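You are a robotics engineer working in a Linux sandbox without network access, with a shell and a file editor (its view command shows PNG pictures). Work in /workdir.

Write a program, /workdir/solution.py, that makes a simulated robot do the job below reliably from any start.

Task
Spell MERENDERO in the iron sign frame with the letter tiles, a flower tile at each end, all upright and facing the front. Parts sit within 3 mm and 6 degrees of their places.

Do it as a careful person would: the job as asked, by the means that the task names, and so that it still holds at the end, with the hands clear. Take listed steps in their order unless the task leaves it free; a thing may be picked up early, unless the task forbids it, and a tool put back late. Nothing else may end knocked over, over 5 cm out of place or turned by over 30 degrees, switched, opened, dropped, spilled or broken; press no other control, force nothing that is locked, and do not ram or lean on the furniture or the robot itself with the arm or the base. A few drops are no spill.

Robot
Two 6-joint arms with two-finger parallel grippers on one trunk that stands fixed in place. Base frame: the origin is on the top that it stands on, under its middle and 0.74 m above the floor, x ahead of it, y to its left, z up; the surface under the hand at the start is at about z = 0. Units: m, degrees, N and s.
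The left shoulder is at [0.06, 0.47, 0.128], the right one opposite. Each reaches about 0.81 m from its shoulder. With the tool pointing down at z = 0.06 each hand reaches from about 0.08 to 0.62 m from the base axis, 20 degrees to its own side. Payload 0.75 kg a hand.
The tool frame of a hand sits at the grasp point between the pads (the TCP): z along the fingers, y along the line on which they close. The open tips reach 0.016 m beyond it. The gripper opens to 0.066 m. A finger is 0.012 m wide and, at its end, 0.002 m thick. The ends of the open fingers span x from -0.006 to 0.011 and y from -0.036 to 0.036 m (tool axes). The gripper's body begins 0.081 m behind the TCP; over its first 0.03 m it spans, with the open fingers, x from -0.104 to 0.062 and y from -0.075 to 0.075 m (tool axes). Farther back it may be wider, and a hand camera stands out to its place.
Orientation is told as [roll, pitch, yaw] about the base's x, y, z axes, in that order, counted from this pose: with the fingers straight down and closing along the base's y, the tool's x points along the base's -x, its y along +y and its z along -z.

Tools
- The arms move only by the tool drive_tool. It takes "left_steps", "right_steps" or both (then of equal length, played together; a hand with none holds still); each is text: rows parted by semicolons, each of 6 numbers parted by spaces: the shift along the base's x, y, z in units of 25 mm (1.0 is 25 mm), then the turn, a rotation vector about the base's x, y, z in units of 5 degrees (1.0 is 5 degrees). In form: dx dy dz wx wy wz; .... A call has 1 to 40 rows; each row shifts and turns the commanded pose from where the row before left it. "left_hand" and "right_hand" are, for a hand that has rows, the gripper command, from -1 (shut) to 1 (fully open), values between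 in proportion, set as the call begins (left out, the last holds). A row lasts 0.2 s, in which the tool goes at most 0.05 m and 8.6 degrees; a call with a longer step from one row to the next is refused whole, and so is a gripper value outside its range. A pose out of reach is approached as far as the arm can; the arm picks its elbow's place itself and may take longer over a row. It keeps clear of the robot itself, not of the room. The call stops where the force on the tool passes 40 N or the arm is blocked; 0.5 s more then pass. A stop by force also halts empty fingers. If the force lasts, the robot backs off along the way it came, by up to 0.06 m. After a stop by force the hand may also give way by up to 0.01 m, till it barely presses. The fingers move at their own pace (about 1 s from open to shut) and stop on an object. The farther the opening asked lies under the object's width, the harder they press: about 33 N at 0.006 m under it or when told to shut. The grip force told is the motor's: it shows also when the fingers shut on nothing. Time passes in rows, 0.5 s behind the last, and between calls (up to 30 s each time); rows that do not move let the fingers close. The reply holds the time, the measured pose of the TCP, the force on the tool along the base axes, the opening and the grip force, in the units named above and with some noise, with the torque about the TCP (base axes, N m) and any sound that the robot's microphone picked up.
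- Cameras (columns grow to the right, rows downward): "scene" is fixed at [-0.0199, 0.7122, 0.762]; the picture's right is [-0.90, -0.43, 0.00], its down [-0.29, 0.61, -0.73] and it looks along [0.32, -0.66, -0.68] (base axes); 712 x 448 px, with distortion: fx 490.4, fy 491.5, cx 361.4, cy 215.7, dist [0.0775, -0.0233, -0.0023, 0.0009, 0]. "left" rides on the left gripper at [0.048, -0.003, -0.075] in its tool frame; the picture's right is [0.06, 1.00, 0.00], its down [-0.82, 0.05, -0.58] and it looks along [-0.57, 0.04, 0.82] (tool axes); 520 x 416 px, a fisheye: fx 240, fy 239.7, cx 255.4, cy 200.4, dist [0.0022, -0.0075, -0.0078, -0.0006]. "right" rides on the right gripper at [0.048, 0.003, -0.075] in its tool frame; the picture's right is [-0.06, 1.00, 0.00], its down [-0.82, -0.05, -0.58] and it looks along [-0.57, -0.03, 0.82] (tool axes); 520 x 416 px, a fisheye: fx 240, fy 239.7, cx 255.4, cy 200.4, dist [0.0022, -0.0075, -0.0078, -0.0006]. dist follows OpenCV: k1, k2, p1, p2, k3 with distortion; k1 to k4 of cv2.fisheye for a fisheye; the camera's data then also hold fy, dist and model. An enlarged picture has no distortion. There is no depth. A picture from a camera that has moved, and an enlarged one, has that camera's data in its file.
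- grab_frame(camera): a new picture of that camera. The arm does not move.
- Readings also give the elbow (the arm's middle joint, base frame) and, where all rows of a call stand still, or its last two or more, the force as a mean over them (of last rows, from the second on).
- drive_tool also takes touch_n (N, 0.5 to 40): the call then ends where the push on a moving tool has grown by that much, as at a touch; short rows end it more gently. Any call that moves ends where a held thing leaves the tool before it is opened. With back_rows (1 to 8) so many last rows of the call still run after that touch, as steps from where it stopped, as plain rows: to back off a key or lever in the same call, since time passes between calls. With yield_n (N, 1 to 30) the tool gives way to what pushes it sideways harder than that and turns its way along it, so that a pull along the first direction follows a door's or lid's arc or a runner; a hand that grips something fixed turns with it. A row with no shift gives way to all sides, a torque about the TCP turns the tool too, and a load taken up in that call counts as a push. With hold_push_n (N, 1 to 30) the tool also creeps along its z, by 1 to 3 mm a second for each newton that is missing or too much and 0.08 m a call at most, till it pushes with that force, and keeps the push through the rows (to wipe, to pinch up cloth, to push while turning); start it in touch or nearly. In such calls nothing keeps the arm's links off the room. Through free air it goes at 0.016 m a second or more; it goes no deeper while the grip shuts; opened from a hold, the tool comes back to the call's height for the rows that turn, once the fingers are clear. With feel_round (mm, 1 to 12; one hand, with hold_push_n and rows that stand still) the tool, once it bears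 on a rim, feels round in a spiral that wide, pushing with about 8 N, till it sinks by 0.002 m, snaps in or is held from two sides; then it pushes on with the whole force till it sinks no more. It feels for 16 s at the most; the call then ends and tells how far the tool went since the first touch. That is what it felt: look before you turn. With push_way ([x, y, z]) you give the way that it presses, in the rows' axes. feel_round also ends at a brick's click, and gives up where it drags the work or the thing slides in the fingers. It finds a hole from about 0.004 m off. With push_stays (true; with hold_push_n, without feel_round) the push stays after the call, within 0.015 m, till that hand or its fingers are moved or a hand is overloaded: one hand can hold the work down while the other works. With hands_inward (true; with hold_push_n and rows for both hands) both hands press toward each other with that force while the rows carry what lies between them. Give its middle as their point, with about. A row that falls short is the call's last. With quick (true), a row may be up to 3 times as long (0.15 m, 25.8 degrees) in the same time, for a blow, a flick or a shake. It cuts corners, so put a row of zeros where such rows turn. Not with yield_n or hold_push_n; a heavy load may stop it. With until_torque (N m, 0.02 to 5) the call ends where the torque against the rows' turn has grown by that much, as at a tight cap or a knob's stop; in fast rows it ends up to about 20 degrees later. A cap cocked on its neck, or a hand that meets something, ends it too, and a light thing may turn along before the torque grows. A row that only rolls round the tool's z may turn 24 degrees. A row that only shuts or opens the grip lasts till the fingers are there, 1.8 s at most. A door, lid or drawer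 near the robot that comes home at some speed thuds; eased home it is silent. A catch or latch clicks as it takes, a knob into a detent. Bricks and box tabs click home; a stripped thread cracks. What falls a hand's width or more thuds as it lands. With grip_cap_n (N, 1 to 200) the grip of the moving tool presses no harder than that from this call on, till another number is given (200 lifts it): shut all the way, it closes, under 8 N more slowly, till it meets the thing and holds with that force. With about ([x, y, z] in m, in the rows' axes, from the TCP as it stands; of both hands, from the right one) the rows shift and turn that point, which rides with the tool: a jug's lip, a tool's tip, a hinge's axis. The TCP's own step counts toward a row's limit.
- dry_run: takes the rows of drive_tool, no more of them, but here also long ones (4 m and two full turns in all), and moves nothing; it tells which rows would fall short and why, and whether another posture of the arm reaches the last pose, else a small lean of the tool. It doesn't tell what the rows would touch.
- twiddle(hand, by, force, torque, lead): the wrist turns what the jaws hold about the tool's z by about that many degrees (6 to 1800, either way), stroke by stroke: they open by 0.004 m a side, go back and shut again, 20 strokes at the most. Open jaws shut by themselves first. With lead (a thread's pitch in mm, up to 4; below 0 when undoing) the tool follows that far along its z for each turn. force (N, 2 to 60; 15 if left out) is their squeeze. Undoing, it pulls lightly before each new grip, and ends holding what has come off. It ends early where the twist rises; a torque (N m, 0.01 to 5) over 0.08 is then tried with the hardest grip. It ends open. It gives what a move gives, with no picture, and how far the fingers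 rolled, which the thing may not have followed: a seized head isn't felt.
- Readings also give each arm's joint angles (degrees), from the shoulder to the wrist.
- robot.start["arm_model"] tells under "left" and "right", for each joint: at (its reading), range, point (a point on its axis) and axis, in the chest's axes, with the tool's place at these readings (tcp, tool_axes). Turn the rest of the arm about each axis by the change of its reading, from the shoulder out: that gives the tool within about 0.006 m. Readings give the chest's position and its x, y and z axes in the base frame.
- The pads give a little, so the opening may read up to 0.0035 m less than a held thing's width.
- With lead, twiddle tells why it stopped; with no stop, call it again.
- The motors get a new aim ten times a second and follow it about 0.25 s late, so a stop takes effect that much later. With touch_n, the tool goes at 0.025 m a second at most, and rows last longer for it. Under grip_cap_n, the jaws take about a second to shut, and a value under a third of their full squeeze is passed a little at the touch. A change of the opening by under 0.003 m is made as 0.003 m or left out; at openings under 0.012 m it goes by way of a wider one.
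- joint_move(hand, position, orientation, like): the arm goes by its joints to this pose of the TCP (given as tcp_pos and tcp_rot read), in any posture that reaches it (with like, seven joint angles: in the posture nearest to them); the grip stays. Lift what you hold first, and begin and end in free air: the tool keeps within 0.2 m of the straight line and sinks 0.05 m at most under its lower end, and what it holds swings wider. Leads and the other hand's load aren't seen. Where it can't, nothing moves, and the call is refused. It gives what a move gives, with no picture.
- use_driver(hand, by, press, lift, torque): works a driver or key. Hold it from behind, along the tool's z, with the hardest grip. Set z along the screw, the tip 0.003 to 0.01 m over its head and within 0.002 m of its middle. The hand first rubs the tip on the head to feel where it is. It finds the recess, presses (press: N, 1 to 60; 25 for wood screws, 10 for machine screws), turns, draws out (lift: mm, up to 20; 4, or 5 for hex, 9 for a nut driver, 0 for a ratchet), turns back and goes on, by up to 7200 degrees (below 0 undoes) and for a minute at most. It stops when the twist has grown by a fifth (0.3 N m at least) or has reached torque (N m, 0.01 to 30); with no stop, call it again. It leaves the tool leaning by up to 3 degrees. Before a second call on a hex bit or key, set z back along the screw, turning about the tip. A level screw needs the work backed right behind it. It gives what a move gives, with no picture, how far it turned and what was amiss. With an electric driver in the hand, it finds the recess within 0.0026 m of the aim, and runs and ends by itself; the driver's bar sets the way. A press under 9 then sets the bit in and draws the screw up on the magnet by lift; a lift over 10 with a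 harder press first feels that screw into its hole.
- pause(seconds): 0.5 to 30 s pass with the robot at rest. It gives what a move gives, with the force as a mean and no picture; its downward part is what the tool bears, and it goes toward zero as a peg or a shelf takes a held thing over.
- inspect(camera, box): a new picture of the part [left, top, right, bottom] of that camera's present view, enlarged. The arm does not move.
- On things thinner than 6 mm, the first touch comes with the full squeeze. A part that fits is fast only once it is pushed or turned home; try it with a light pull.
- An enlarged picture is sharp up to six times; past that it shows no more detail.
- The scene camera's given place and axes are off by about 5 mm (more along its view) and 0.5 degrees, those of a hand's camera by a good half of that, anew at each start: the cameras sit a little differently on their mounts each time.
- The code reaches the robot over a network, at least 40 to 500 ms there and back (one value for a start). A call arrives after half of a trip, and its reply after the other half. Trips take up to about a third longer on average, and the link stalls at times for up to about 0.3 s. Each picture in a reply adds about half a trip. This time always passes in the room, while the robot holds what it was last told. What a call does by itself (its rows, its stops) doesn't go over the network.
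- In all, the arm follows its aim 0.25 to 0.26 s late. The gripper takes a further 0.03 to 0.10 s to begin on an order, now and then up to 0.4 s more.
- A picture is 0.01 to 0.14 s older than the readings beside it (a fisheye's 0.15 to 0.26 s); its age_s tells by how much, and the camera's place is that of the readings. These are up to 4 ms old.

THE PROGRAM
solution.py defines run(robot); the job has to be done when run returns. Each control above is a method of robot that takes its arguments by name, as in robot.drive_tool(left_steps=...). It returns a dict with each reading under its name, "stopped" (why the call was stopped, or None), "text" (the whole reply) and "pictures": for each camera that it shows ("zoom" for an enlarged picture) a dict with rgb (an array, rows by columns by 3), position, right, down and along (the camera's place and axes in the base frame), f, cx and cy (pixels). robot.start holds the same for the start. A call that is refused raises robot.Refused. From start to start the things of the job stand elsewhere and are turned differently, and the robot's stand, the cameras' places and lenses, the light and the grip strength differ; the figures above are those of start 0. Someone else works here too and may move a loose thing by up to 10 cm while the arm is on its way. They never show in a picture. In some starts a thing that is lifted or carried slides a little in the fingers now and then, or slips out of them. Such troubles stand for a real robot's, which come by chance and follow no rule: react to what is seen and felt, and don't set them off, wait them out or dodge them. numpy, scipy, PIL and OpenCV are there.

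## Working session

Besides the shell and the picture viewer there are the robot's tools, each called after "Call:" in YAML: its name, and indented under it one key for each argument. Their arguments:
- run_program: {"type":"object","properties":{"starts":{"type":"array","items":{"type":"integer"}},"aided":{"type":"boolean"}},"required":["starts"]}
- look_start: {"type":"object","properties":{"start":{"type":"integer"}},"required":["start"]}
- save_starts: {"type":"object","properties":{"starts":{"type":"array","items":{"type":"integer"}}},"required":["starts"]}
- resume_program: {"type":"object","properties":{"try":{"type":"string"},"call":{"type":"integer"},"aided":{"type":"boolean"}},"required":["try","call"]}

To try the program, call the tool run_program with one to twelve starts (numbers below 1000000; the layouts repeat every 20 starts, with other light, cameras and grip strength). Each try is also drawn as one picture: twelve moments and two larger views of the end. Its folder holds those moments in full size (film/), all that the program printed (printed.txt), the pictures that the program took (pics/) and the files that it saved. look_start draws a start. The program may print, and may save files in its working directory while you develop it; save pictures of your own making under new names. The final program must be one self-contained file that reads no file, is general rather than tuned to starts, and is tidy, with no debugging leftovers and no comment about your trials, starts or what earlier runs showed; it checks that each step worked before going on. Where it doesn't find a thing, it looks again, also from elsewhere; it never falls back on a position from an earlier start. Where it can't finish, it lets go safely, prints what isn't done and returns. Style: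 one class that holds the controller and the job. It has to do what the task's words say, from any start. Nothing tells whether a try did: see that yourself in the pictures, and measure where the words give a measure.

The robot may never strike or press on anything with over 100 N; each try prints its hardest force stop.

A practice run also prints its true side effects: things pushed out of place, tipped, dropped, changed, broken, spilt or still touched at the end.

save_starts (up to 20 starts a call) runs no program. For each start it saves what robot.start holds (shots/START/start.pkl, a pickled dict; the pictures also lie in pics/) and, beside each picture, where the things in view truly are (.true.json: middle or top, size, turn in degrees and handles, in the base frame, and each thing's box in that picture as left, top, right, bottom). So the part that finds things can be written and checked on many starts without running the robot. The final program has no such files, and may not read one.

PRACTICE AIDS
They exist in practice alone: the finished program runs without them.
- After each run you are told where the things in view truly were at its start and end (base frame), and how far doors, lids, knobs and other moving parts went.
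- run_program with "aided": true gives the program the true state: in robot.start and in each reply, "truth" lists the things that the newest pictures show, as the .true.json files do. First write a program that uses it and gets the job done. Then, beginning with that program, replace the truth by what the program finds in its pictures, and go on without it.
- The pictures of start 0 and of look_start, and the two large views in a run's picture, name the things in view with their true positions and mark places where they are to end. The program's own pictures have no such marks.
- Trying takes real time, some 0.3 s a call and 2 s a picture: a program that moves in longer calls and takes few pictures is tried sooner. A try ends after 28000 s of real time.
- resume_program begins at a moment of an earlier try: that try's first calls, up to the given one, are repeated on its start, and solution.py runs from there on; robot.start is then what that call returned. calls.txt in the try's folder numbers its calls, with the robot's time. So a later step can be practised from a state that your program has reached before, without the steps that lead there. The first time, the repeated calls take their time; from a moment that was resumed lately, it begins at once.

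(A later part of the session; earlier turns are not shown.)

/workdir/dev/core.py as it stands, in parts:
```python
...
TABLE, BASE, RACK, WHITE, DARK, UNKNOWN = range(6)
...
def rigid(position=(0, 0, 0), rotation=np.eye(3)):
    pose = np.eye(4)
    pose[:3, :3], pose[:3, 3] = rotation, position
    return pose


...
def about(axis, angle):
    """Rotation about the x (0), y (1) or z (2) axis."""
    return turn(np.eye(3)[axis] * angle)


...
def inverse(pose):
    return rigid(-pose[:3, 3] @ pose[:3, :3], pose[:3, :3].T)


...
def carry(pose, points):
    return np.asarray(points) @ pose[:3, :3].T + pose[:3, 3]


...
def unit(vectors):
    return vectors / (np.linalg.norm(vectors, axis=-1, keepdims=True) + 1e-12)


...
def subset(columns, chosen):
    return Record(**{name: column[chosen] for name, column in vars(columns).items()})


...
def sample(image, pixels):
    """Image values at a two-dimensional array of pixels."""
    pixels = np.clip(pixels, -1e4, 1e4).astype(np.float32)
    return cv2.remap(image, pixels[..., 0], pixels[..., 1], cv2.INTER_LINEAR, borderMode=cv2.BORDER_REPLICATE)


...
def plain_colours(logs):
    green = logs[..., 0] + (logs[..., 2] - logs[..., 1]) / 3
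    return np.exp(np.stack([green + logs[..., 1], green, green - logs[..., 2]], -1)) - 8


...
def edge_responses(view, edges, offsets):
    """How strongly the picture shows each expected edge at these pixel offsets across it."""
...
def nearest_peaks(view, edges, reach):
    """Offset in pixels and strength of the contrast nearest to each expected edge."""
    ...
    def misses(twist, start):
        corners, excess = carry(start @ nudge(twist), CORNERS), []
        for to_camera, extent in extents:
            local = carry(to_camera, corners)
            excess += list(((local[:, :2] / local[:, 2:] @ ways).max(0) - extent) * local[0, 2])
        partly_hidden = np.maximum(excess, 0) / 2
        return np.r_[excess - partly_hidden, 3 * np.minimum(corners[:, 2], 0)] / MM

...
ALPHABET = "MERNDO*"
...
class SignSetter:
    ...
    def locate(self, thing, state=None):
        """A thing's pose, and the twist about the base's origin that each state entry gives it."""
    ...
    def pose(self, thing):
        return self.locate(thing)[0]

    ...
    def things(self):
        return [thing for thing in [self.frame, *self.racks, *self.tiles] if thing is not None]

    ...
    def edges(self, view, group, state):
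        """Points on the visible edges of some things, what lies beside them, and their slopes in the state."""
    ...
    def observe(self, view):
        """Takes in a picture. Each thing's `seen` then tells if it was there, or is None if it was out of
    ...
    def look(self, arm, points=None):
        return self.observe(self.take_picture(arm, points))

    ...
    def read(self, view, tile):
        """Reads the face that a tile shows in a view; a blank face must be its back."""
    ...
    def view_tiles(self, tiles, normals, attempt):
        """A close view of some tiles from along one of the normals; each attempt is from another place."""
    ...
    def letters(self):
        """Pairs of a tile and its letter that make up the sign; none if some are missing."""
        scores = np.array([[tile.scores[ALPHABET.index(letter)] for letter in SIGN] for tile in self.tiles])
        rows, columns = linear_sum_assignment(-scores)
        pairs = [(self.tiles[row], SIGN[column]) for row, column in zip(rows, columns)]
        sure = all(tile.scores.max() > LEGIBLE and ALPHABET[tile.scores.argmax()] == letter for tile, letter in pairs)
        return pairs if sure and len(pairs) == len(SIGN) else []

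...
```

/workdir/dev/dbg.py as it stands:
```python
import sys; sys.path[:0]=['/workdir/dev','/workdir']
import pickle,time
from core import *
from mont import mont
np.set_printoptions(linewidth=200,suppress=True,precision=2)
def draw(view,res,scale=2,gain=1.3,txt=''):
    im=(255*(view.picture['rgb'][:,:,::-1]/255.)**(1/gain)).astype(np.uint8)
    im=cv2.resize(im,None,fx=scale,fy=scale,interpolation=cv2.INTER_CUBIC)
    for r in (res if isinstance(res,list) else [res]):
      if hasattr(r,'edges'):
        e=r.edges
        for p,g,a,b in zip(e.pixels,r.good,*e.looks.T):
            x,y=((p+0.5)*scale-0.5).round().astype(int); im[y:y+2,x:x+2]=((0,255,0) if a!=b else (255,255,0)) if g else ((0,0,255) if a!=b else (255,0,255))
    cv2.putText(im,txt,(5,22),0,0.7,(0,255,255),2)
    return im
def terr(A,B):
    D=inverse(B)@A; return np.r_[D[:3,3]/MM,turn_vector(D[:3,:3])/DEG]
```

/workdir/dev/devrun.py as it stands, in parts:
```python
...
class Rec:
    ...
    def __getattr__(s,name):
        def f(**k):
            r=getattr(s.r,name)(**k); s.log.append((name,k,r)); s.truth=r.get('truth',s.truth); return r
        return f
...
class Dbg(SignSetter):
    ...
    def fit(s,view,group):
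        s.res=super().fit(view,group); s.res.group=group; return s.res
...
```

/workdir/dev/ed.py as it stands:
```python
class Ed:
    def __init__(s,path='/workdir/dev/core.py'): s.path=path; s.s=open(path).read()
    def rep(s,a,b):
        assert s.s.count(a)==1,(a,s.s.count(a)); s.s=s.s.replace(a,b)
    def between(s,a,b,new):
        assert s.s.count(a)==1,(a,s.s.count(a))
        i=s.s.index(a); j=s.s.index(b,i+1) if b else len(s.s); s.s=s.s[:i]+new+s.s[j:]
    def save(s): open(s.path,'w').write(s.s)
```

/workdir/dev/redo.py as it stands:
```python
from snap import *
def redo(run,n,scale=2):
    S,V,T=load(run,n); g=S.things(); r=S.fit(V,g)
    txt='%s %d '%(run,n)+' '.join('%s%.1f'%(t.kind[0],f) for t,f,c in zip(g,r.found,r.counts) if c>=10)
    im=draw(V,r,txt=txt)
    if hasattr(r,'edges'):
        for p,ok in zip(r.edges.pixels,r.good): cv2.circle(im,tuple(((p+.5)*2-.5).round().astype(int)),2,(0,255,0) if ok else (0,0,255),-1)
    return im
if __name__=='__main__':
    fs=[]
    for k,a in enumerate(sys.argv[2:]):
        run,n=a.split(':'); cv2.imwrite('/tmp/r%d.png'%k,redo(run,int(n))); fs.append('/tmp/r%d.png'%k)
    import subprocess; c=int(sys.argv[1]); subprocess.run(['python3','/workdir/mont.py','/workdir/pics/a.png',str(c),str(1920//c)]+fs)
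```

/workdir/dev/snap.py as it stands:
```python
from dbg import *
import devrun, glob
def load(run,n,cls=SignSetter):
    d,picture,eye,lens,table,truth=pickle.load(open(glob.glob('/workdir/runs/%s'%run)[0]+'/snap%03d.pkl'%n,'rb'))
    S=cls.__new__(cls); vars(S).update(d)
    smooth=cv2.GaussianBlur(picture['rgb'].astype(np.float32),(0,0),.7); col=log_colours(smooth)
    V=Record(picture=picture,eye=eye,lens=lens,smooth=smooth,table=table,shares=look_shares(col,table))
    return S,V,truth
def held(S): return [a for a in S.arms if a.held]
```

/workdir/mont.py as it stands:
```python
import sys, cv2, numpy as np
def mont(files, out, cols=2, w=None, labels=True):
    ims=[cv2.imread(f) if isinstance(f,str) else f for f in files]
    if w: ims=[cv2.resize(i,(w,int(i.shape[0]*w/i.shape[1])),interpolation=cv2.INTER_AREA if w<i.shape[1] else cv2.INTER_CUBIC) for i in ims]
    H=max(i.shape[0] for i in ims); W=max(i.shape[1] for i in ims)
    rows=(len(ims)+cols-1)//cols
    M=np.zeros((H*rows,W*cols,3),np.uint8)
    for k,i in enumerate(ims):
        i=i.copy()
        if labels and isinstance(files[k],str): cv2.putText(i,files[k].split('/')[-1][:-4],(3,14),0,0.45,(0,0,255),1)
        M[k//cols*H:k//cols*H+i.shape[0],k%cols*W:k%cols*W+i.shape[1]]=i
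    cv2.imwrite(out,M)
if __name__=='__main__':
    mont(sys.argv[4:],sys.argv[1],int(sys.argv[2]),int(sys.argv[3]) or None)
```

View /workdir/pics/a.png

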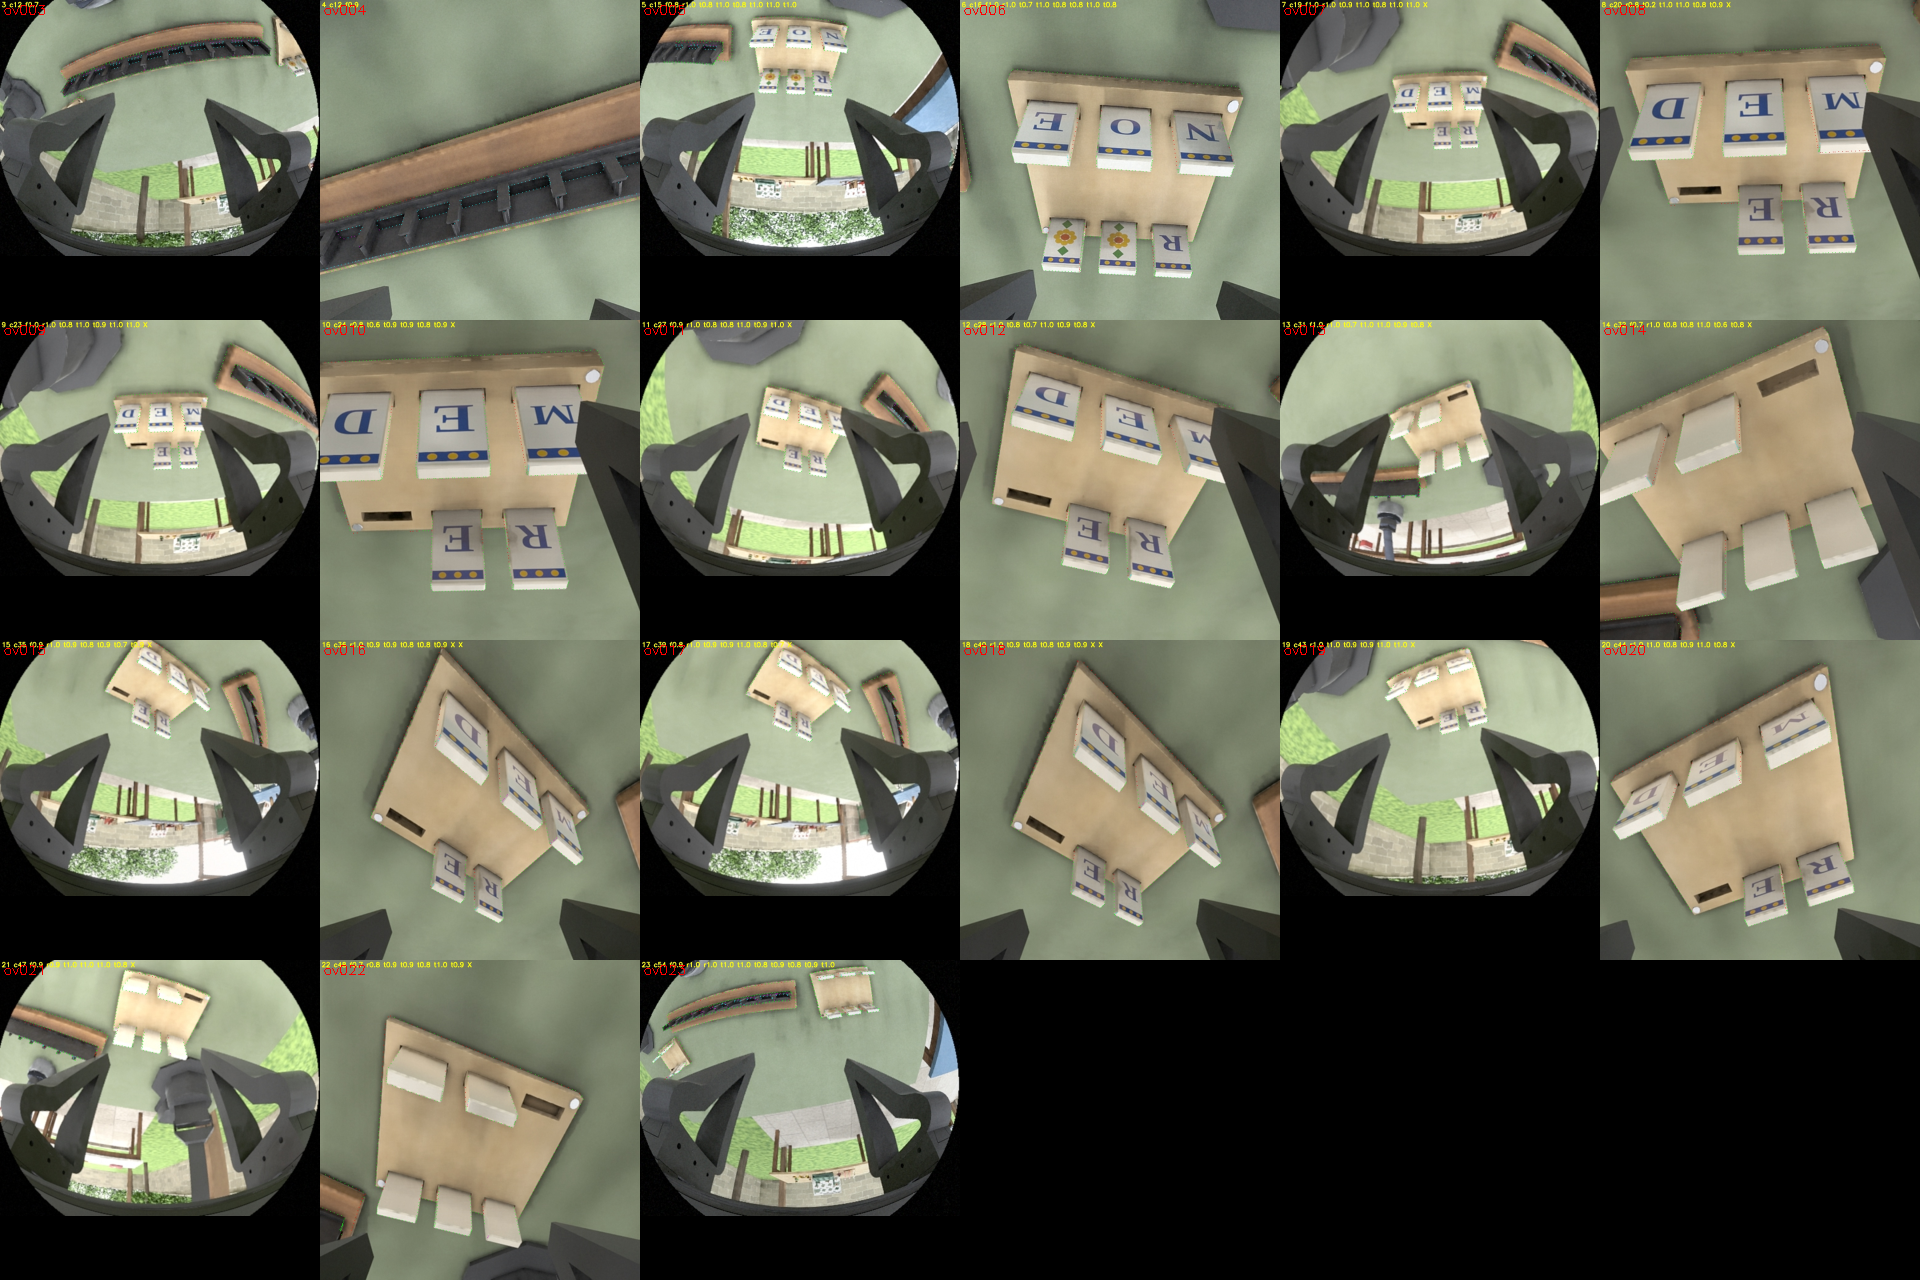

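```bash
cd /workdir/dev && cat > e7.py <<'EOF'
from ed import Ed
e=Ed()
e.rep('''scores=np.zeros(len(ALPHABET)), letter=None, slot=None)''','''scores=np.zeros(len(ALPHABET)),
                              letter=None, slot=None, missed=0)''')
e.rep('''                if unread and not self.letters():
                    poses = np.array([self.pose(tile) for tile in unread])
                    fronts = -poses[:, :3, 1]
                    front = fronts[np.argmax(fronts @ fronts.sum(0))] * (1 if attempt % 4 < 3 else -1)
                    view = self.view_tiles(unread, [front, -0.4 * front], attempt // 2)
                    for tile in unread:
                        self.read(view, tile)
''','''                likely = [tile for tile in unread if tile.missed <= attempt // 3]
                if likely and not self.letters():
                    fronts = np.array([-self.pose(tile)[:3, 1] for tile in likely])
                    front = fronts[np.argmax(fronts @ fronts.sum(0))] * (1 if attempt % 4 < 3 else -1)
                    view = self.view_tiles(likely, [front, -0.4 * front], attempt // 2)
                    for tile in unread:
                        tile.missed += tile.seen is False
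                        self.read(view, tile)
''')
e.save()
EOF
python3 e7.py; grep -n -B8 -A8 Setback ../runs/013_start11/notes.txt; python3 redo.py 2 013_start11:20 013_start11:21
```

```text
16-c47/16 seated True 0.97 1.0 [-0.17  0.06  0.12] TRUE-est [2.24 2.61 0.26] tilt 0 rel [ 0.17 -0.08  0.38] esttilt [0.   0.03]
17-plan 0.1s
18-c47/16 MOVE E 7 left [35] True 
19-c58/19 frame True 0.94 1.0 
20-c58/19 witness 0.42 [-0.    0.91  0.41] 
21-c61/20 frame True 0.77 1.0 
22-c62/20 trials [0.33 0.31 0.09 0.05 0.39] 
23-c62/21 load False 0.29 0.68 slid [ 1.02 -0.47  1.41] [-0.41] 
24:Setback: the held tile was not seen.
25-c72/21 margin inf 
26-c76/25 check [('N', True, np.float64(0.92), np.float64(1.0))] 
27-c81/27 check [('O', True, np.float64(0.87), np.float64(0.85)), ('R', True, np.float64(0.71), np.float64(1.0)), ('*', True, np.float64(0.89), np.float64(1.0)), ('*', True, np.float64(0.95), np.float64(1.0))] 
28-c85/29 check [('M', True, np.float64(0.76), np.float64(1.0)), ('E', True, np.float64(0.96), np.float64(1.0)), ('D', True, np.float64(0.97), np.float64(1.0)), ('R', True, np.float64(0.88), np.float64(1.0)), ('E', True, np.float64(0.91), np.float64(1.0))] 
29-plan 0.1s
30-c85/29 MOVE E 7 left [] True 
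31-c88/30 frame True 0.93 1.0 
32-c88/30 witness 0.42 [-0.01  0.85  0.53] 
```

View /workdir/pics/a.png

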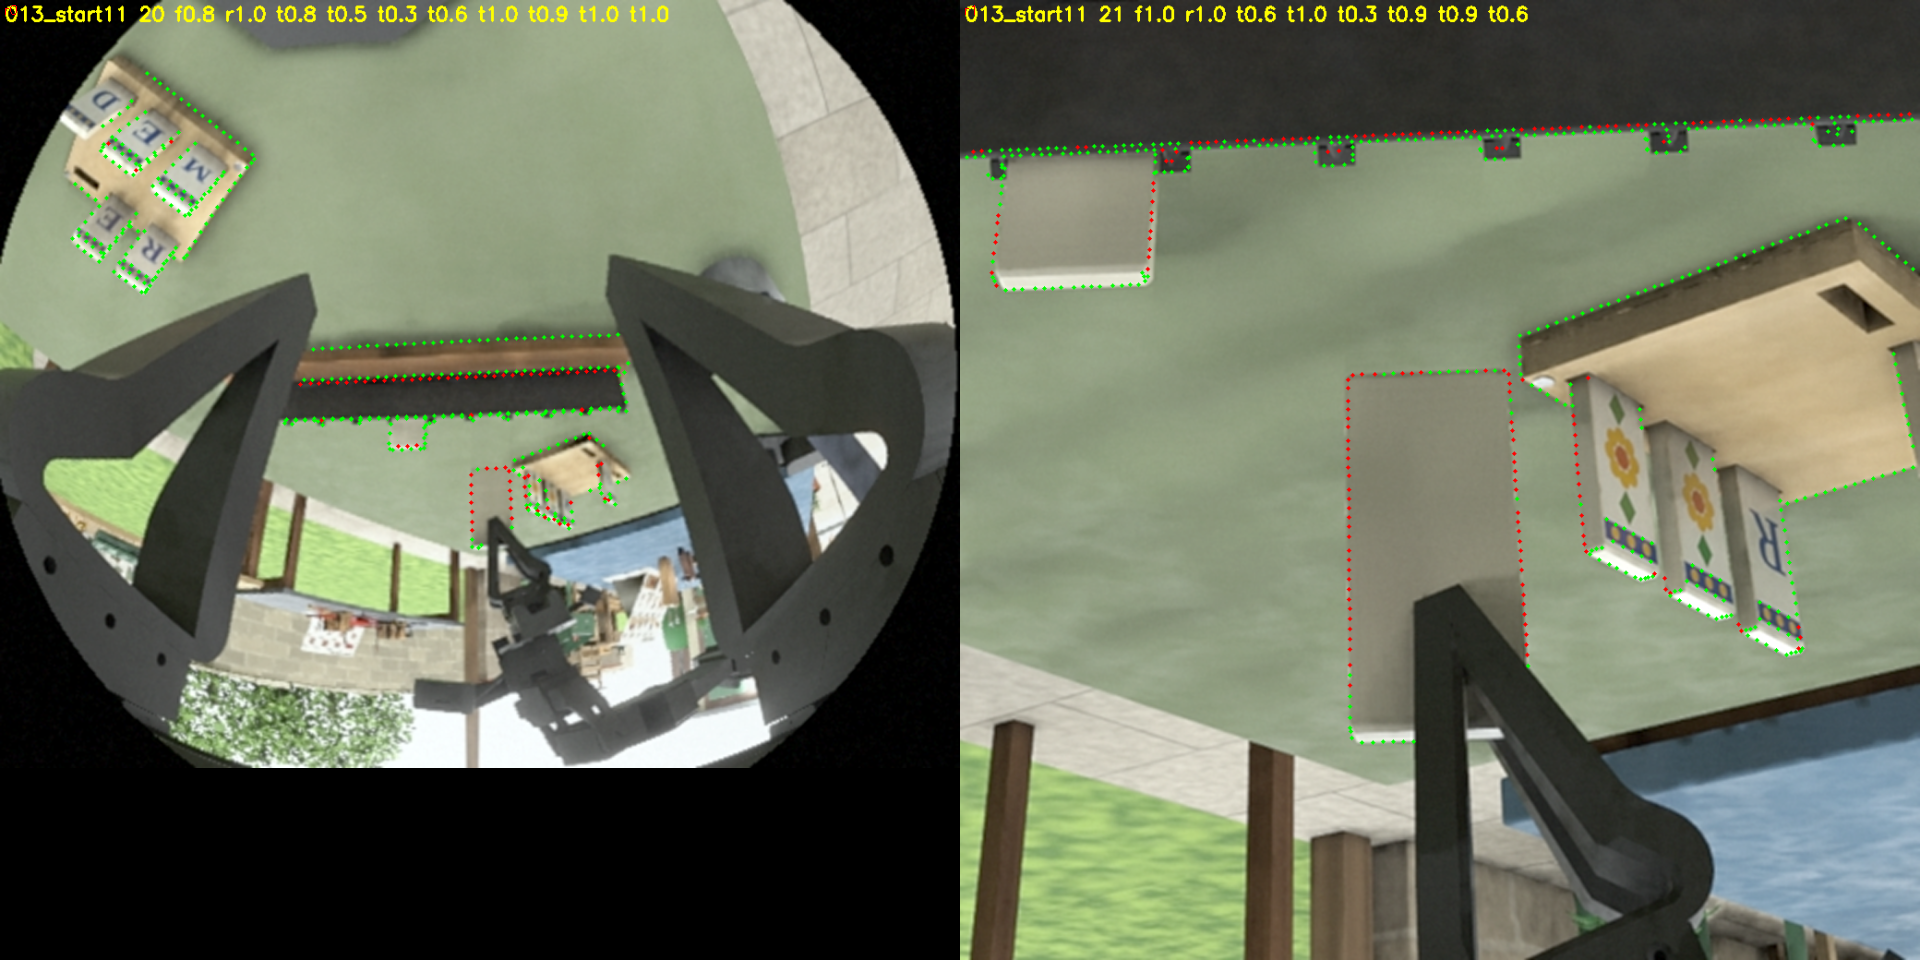

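```bash
cd /workdir/dev && cat > t27.py <<'EOF'
from snap import *
import os,re,collections
st=collections.defaultdict(list)
for run in sorted(os.listdir('/workdir/runs')):
    if run[:3] not in ('012','013'): continue
    ns=[int(m.group(1)) for m in re.finditer(r'c\d+/(\d+) load',open('/workdir/runs/%s/notes.txt'%run).read())][::5]
    for n in ns+[k-1 for k in ns[:3]]:
        try: S,V,T=load(run,n)
        except Exception as e: continue
        S.observe(V)
        E=S.edges(V,[t for t in S.tiles],S.state)
        E=subset(E,E.strong&(E.looks==(TABLE,WHITE)).all(1)&(np.abs(E.directions[:,2])>.7))
        if len(E.pixels)<20: continue
        reach=np.round(np.clip(np.median(E.scales),2,4))
        o,s=nearest_peaks(V,E,reach); tol=np.maximum(1.7,E.scales)
        E.pixels=E.pixels+E.across*14
        o2,s2=nearest_peaks(V,E,reach)
        key=(run,V.picture.get('model'))
        st[key].append([[np.mean((np.abs(a)<tol)&(b>th)) for th in (4.5,3,2,1.5)] for a,b in((o,s),(o2,s2))])
for k,v in st.items():
    v=np.array(v); print(k,len(v),'true min',v[:,0].min(0).round(2),'false mean',v[:,1].mean(0).round(2),'max',v[:,1].max(0).round(2))
EOF
python3 t27.py
```

```text
('013_start1', None) 3 true min [0.62 0.67 0.68 0.68] false mean [0. 0. 0. 0.] max [0.   0.   0.01 0.01]
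('013_start1', 'fisheye') 2 true min [0.85 0.9  0.9  0.9 ] false mean [0.03 0.03 0.06 0.07] max [0.06 0.06 0.1  0.12]
('013_start10', None) 7 true min [0.54 0.58 0.73 0.74] false mean [0.01 0.02 0.03 0.04] max [0.04 0.08 0.08 0.11]
('013_start10', 'fisheye') 2 true min [0.7 0.7 0.7 0.7] false mean [0.06 0.08 0.08 0.11] max [0.13 0.16 0.16 0.18]
('013_start11', None) 5 true min [0.24 0.57 0.72 0.81] false mean [0.   0.   0.   0.01] max [0.   0.01 0.01 0.02]
('013_start11', 'fisheye') 3 true min [0.73 0.83 0.83 0.83] false mean [0.03 0.06 0.08 0.11] max [0.07 0.08 0.11 0.13]
('013_start12', None) 5 true min [0.4  0.43 0.59 0.67] false mean [0.02 0.03 0.04 0.08] max [0.04 0.06 0.07 0.12]
('013_start12', 'fisheye') 2 true min [0.67 0.67 0.67 0.67] false mean [0.12 0.16 0.18 0.21] max [0.12 0.21 0.25 0.25]
('013_start2', None) 7 true min [0.4  0.47 0.6  0.68] false mean [0.02 0.04 0.05 0.07] max [0.08 0.09 0.1  0.12]
('013_start2', 'fisheye') 1 true min [0.9 0.9 0.9 0.9] false mean [0.08 0.08 0.1  0.13] max [0.08 0.08 0.1  0.13]
('013_start6', None) 8 true min [0.72 0.75 0.75 0.75] false mean [0.   0.   0.01 0.03] max [0.02 0.02 0.04 0.13]
('013_start6', 'fisheye') 1 true min [0.77 0.77 0.77 0.77] false mean [0.   0.   0.09 0.18] max [0.   0.   0.09 0.18]
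```

```bash
cd /workdir/dev && cat > e8.py <<'EOF'
from ed import Ed
e=Ed()
e.rep('''    trust = np.where((edges.looks == DARK).any(1) | ~edges.strong, 1, 0.08)[:, None]
    responses = (slope * unit(step - light + trust * light)[:, None]).sum(2)
''','''    by_hue = edges.strong & (edges.looks != DARK).all(1)
    responses = (slope * unit(step - 0.92 * by_hue[:, None] * light)[:, None]).sum(2)
    responses[by_hue & (edges.looks == WHITE).any(1)] *= 2  # a tile's hue is faint
''')
e.save()
EOF
python3 e8.py; cat t21.py; python3 t21.py 013_start11:21
```

```text
# replay check_load on witness snapshots
from snap import *
import glob,subprocess
class T(SignSetter):
    def take_picture(s,a,p=None): return s.V
    def note(s,*w): print('   ',*w,end=' ')
    def fit(s,view,group):
        s.res=super().fit(view,group); return s.res
fs=[]
for a in sys.argv[1:]:
    run,n=a.split(':'); S,V,TR=load(run,int(n),T); S.V=V; arm=held(S)[0]; t=arm.held; t0=time.time()
    print(a,end='')
    try: S.check_load(arm,arm.other)
    except Setback as e: print(e,end='')
    tt=min([x for x in TR if 'tile' in x['name']],key=lambda x:np.linalg.norm(x['centre']-S.pose(t)[:3,3]))
    print('true-est',(tt['centre']-S.pose(t)[:3,3])@S.pose(t)[:3,:3]/MM,'tilt',tt['tilt'],'est %.1f'%np.degrees(np.arccos(S.pose(t)[2,2])),'%.1fs'%(time.time()-t0))
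    im=draw(V,S.res,txt=a)
    for p,ok in zip(S.res.edges.pixels,S.res.good): cv2.circle(im,tuple(((p+.5)*2-.5).round().astype(int)),2,(0,255,0) if ok else (0,0,255),-1)
    fs.append(im)
mont(fs,'/workdir/pics/a.png',4,480)
013_start11:21    trials [0.8  0.72 0.66 0.19 0.73]     load False 0.48 0.96 slid [-0.04 -0.65  0.03] [-0.19] the held tile was not seentrue-est [-0.08  1.97 -1.93] tilt 0 est 0.5 0.7s
```

```bash
cd /workdir/dev && cat > t28.py <<'EOF'
from snap import *
S,V,T=load('013_start11',21); t=held(S)[0].held
r=S.fit(V,[t]); E=r.edges
print(r.found, E.scales.mean(), V.picture['rgb'].shape)
for l in np.unique(E.lines):
    m=E.lines==l
    print(l,m.sum(),E.telling[m].mean(),'miss',r.misses[m][::3].round(1),'str',r.strength[m][::3].round(0))
    if m.sum()>15:
        offs=np.arange(-10,10.1,1); line=E.pixels[m][:,None]+E.across[m][:,None]*offs[:,None]
        c=sample(V.smooth,line).mean(0); print('   G-R',(c[:,1]-c[:,0]).round(0)); print('   lum',c.mean(1).round(0))
        print('   resp',edge_responses(V,subset(E,m),offs).mean(0).round(1))
EOF
python3 t28.py
```

```text
[0.54] 2.497224775756637 (520, 520, 3)
1 17 1.0 miss [-2.7 -1.3 -1.7 -1.9 -2.1 -2.2] str [ 3. 10. 11. 11. 14. 11.]
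   G-R [ 0.  0.  0.  0.  0.  0.  0.  0.  0.  1.  4.  7. 10. 12. 12. 13. 12. 12. 13. 13. 13.]
   lum [104. 104. 104. 105. 105. 105. 104. 102.  97.  92.  93. 103. 113. 116. 115. 114. 114. 114. 114. 113. 113.]
   resp [  0.6   0.1  -0.6  -0.8  -0.2   0.5   2.    5.8  10.2   7.9  -3.1 -10.2  -5.3   1.6   2.9   1.8   0.8   0.3   0.3   0.2   0.1]
6 6 1.0 miss [-0.4 -0. ] str [147. 117.]
7 29 1.0 miss [-1.9 -1.7 -0.   0.3 -0.7 -1.   0.3  2.2  2.1  1.8] str [ 8. 14.  3.  5. 11.  5.  5.  0.  2.  5.]
   G-R [-0. -0. -1. -1. -1. -0.  0.  2.  4.  8. 11. 12. 13. 13. 13. 13. 13. 13. 13. 13. 13.]
   lum [ 90.  90.  91.  91.  91.  92.  93.  95. 100. 108. 117. 121. 121. 121. 121. 121. 121. 121. 121. 121. 121.]
   resp [-0.8 -0.9 -0.6 -0.3 -0.4 -0.2  0.3 -0.4 -2.4 -2.6  0.5  3.   2.1  0.5 -0.   0.1  0.2  0.1 -0.1 -0.5 -0.9]
9 35 1.0 miss [-2.   0.3  2.1  2.1  2.9 -0.  -0.  -2.2 -0.6  1.5 -0.8  0.6] str [18. 32.  8.  4.  8.  4.  4.  1.  2.  2.  2.  4.]
   G-R [-2. -2. -2. -1. -2. -2. -2. -1. -1. -0.  1.  4.  7. 10. 12. 13. 13. 13. 14. 13. 13.]
   lum [103. 104. 105. 105. 105. 105. 106. 107. 107. 108. 111. 115. 119. 122. 123. 123. 123. 123. 123. 123. 123.]
   resp [ 0.3  0.   0.1  0.1  0.  -0.  -0.3 -0.1  1.   2.   2.7  2.4  1.9  2.5  2.6  1.6  0.6  0.3  0.4  0.5  0.4]
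10 2 1.0 miss [0.2] str [42.]
```

```bash
cd /workdir/dev && cat > t29.py <<'EOF'
from snap import *
import os,re,collections,core
def variant(a,b,c):
    def er(view, edges, offsets):
        across = edges.across[:, None]
        line = edges.pixels[:, None] + across * offsets[:, None]
        along = across[..., ::-1] * (1, -1)
        slope = sum(sample(view.smooth, line + shift * along + across) - sample(view.smooth, line + shift * along - across)
                    for shift in (-1.5, 0, 1.5)) / 3
        means = np.array([look[:3] for look in LOOKS.values()]) + view.table
        ahead, behind = (plain_colours(means[looks] + np.outer(np.log(shades), (1, 0, 0)))
                         for looks, shades in zip(edges.looks.T, edges.shades.T))
        step, grey = ahead - behind, unit(ahead + behind)
        light = grey * (step * grey).sum(1, keepdims=True)
        by_hue = edges.strong & (edges.looks != DARK).all(1)
        faint = by_hue & (edges.looks == WHITE).any(1)
        responses = (slope * unit(step - np.where(faint,1-c,0.92 * by_hue)[:, None] * light)[:, None]).sum(2)
        responses[faint] = (a*responses + b*np.abs((slope*grey[:,None]).sum(2)))[faint]
        return np.where(np.linalg.norm(step, axis=1)[:, None] > 1, responses, np.linalg.norm(slope, axis=2))
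    return er
vs=[(1,0,.08),(2,0,0),(2,.1,0),(2,.25,0),(1.5,.25,0),(1.5,.5,0)]
st=collections.defaultdict(list)
for run in sorted(os.listdir('/workdir/runs')):
    if run[:3] not in ('012','013'): continue
    ns=[int(m.group(1)) for m in re.finditer(r'c\d+/(\d+) load',open('/workdir/runs/%s/notes.txt'%run).read())][::3]
    for n in ns+([21] if run=='013_start11' else []):
        try: S,V,T=load(run,n)
        except Exception as e: continue
        t=held(S)[0].held; base=t.base.copy()
        for v in vs:
            core.edge_responses=variant(*v); t.base=base
            r=S.fit(V,S.things()); k=[x is t for x in S.things()].index(True); m=(r.edges.owners==k)&r.edges.telling
            p=S.locate(t,r.state)[0]; tt=min([x for x in T if 'tile' in x['name']],key=lambda x:np.linalg.norm(x['centre']-p[:3,3]))
            f=[x for x in T if 'frame' in x['name']][0]; F=rigid(list(f['centre'][:2])+[0],about(2,f['yaw']*DEG))
            rel=(carry(inverse(F),tt['centre'])-(inverse(S.locate(S.frame,r.state)[0])@p)[:3,3])/MM
            t.base=base@rigid((0.03,0,-0.03)); r2=S.fit(V,[t])
            st[v].append([r.found[k],np.sqrt(np.mean(np.minimum(r.misses[m]/r.edges.scales[m],1.5)**2)),r2.found[0],*rel])
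for k,v in st.items():
    v=np.array(v); print(k,len(v),'found',np.sort(v[:,0])[:4].round(2),v[:,0].mean().round(3),'rms',v[:,1].mean().round(3),'false',np.sort(v[:,2])[-4:].round(2),'rel',np.median(v[:,3:],0).round(2),np.median(np.abs(v[:,3:]),0).round(2))
EOF
python3 t29.py
```

```text
(1, 0, 0.08) 54 found [0.29 0.55 0.57 0.57] 0.848 rms 0.426 false [0.34 0.35 0.43 0.64] rel [ 0.36  0.04 -0.57] [0.79 0.6  0.67]
(2, 0, 0) 54 found [0.69 0.7  0.73 0.74] 0.92 rms 0.375 false [0.28 0.36 0.44 0.62] rel [ 0.34  0.08 -0.57] [0.8  0.62 0.65]
(2, 0.1, 0) 54 found [0.71 0.73 0.75 0.76] 0.938 rms 0.358 false [0.34 0.38 0.43 0.67] rel [ 0.35  0.13 -0.61] [0.76 0.61 0.65]
(2, 0.25, 0) 54 found [0.73 0.73 0.81 0.82] 0.95 rms 0.353 false [0.36 0.39 0.47 0.64] rel [ 0.35  0.14 -0.66] [0.78 0.65 0.67]
(1.5, 0.25, 0) 54 found [0.71 0.72 0.78 0.81] 0.945 rms 0.357 false [0.4  0.41 0.5  0.64] rel [ 0.36  0.14 -0.67] [0.8  0.62 0.68]
(1.5, 0.5, 0) 54 found [0.74 0.75 0.81 0.81] 0.948 rms 0.358 false [0.45 0.51 0.62 0.67] rel [ 0.36  0.12 -0.66] [0.83 0.59 0.69]
```

```bash
cd /workdir/dev && cat > e9.py <<'EOF'
from ed import Ed
e=Ed()
e.rep('''    responses = (slope * unit(step - 0.92 * by_hue[:, None] * light)[:, None]).sum(2)
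    responses[by_hue & (edges.looks == WHITE).any(1)] *= 2  # a tile's hue is faint
''','''    faint = by_hue & (edges.looks == WHITE).any(1)  # a tile may be lighter or darker than what is behind it
    responses = (slope * unit(step - np.where(faint, 1, 0.92 * by_hue)[:, None] * light)[:, None]).sum(2)
    responses[faint] = (2 * responses + 0.15 * np.abs((slope * grey[:, None]).sum(2)))[faint]
''')
e.save()
e=Ed('/workdir/dev/devrun.py')
e.rep("s.log.append((name,k,r))","s.log.append((name,k,{a:b for a,b in r.items() if a!='pictures'}))")
e.save()
EOF
python3 e9.py; python3 t21.py 013_start11:21; cp core.py core_bak5.py; rm -rf ../runs/00[1-9]_* ../runs/010_*; free -m
```

```text
013_start11:21    trials [1.19]     load True 1.0 1.0 slid [-1.33 -0.52 -0.87] [0.49] true-est [ 1.23  1.85 -1.02] tilt 0 est 0.4 0.3s
               total        used        free      shared  buff/cache   available
Mem:            3984         395        3102          13         728        3589
Swap:              0           0           0
```

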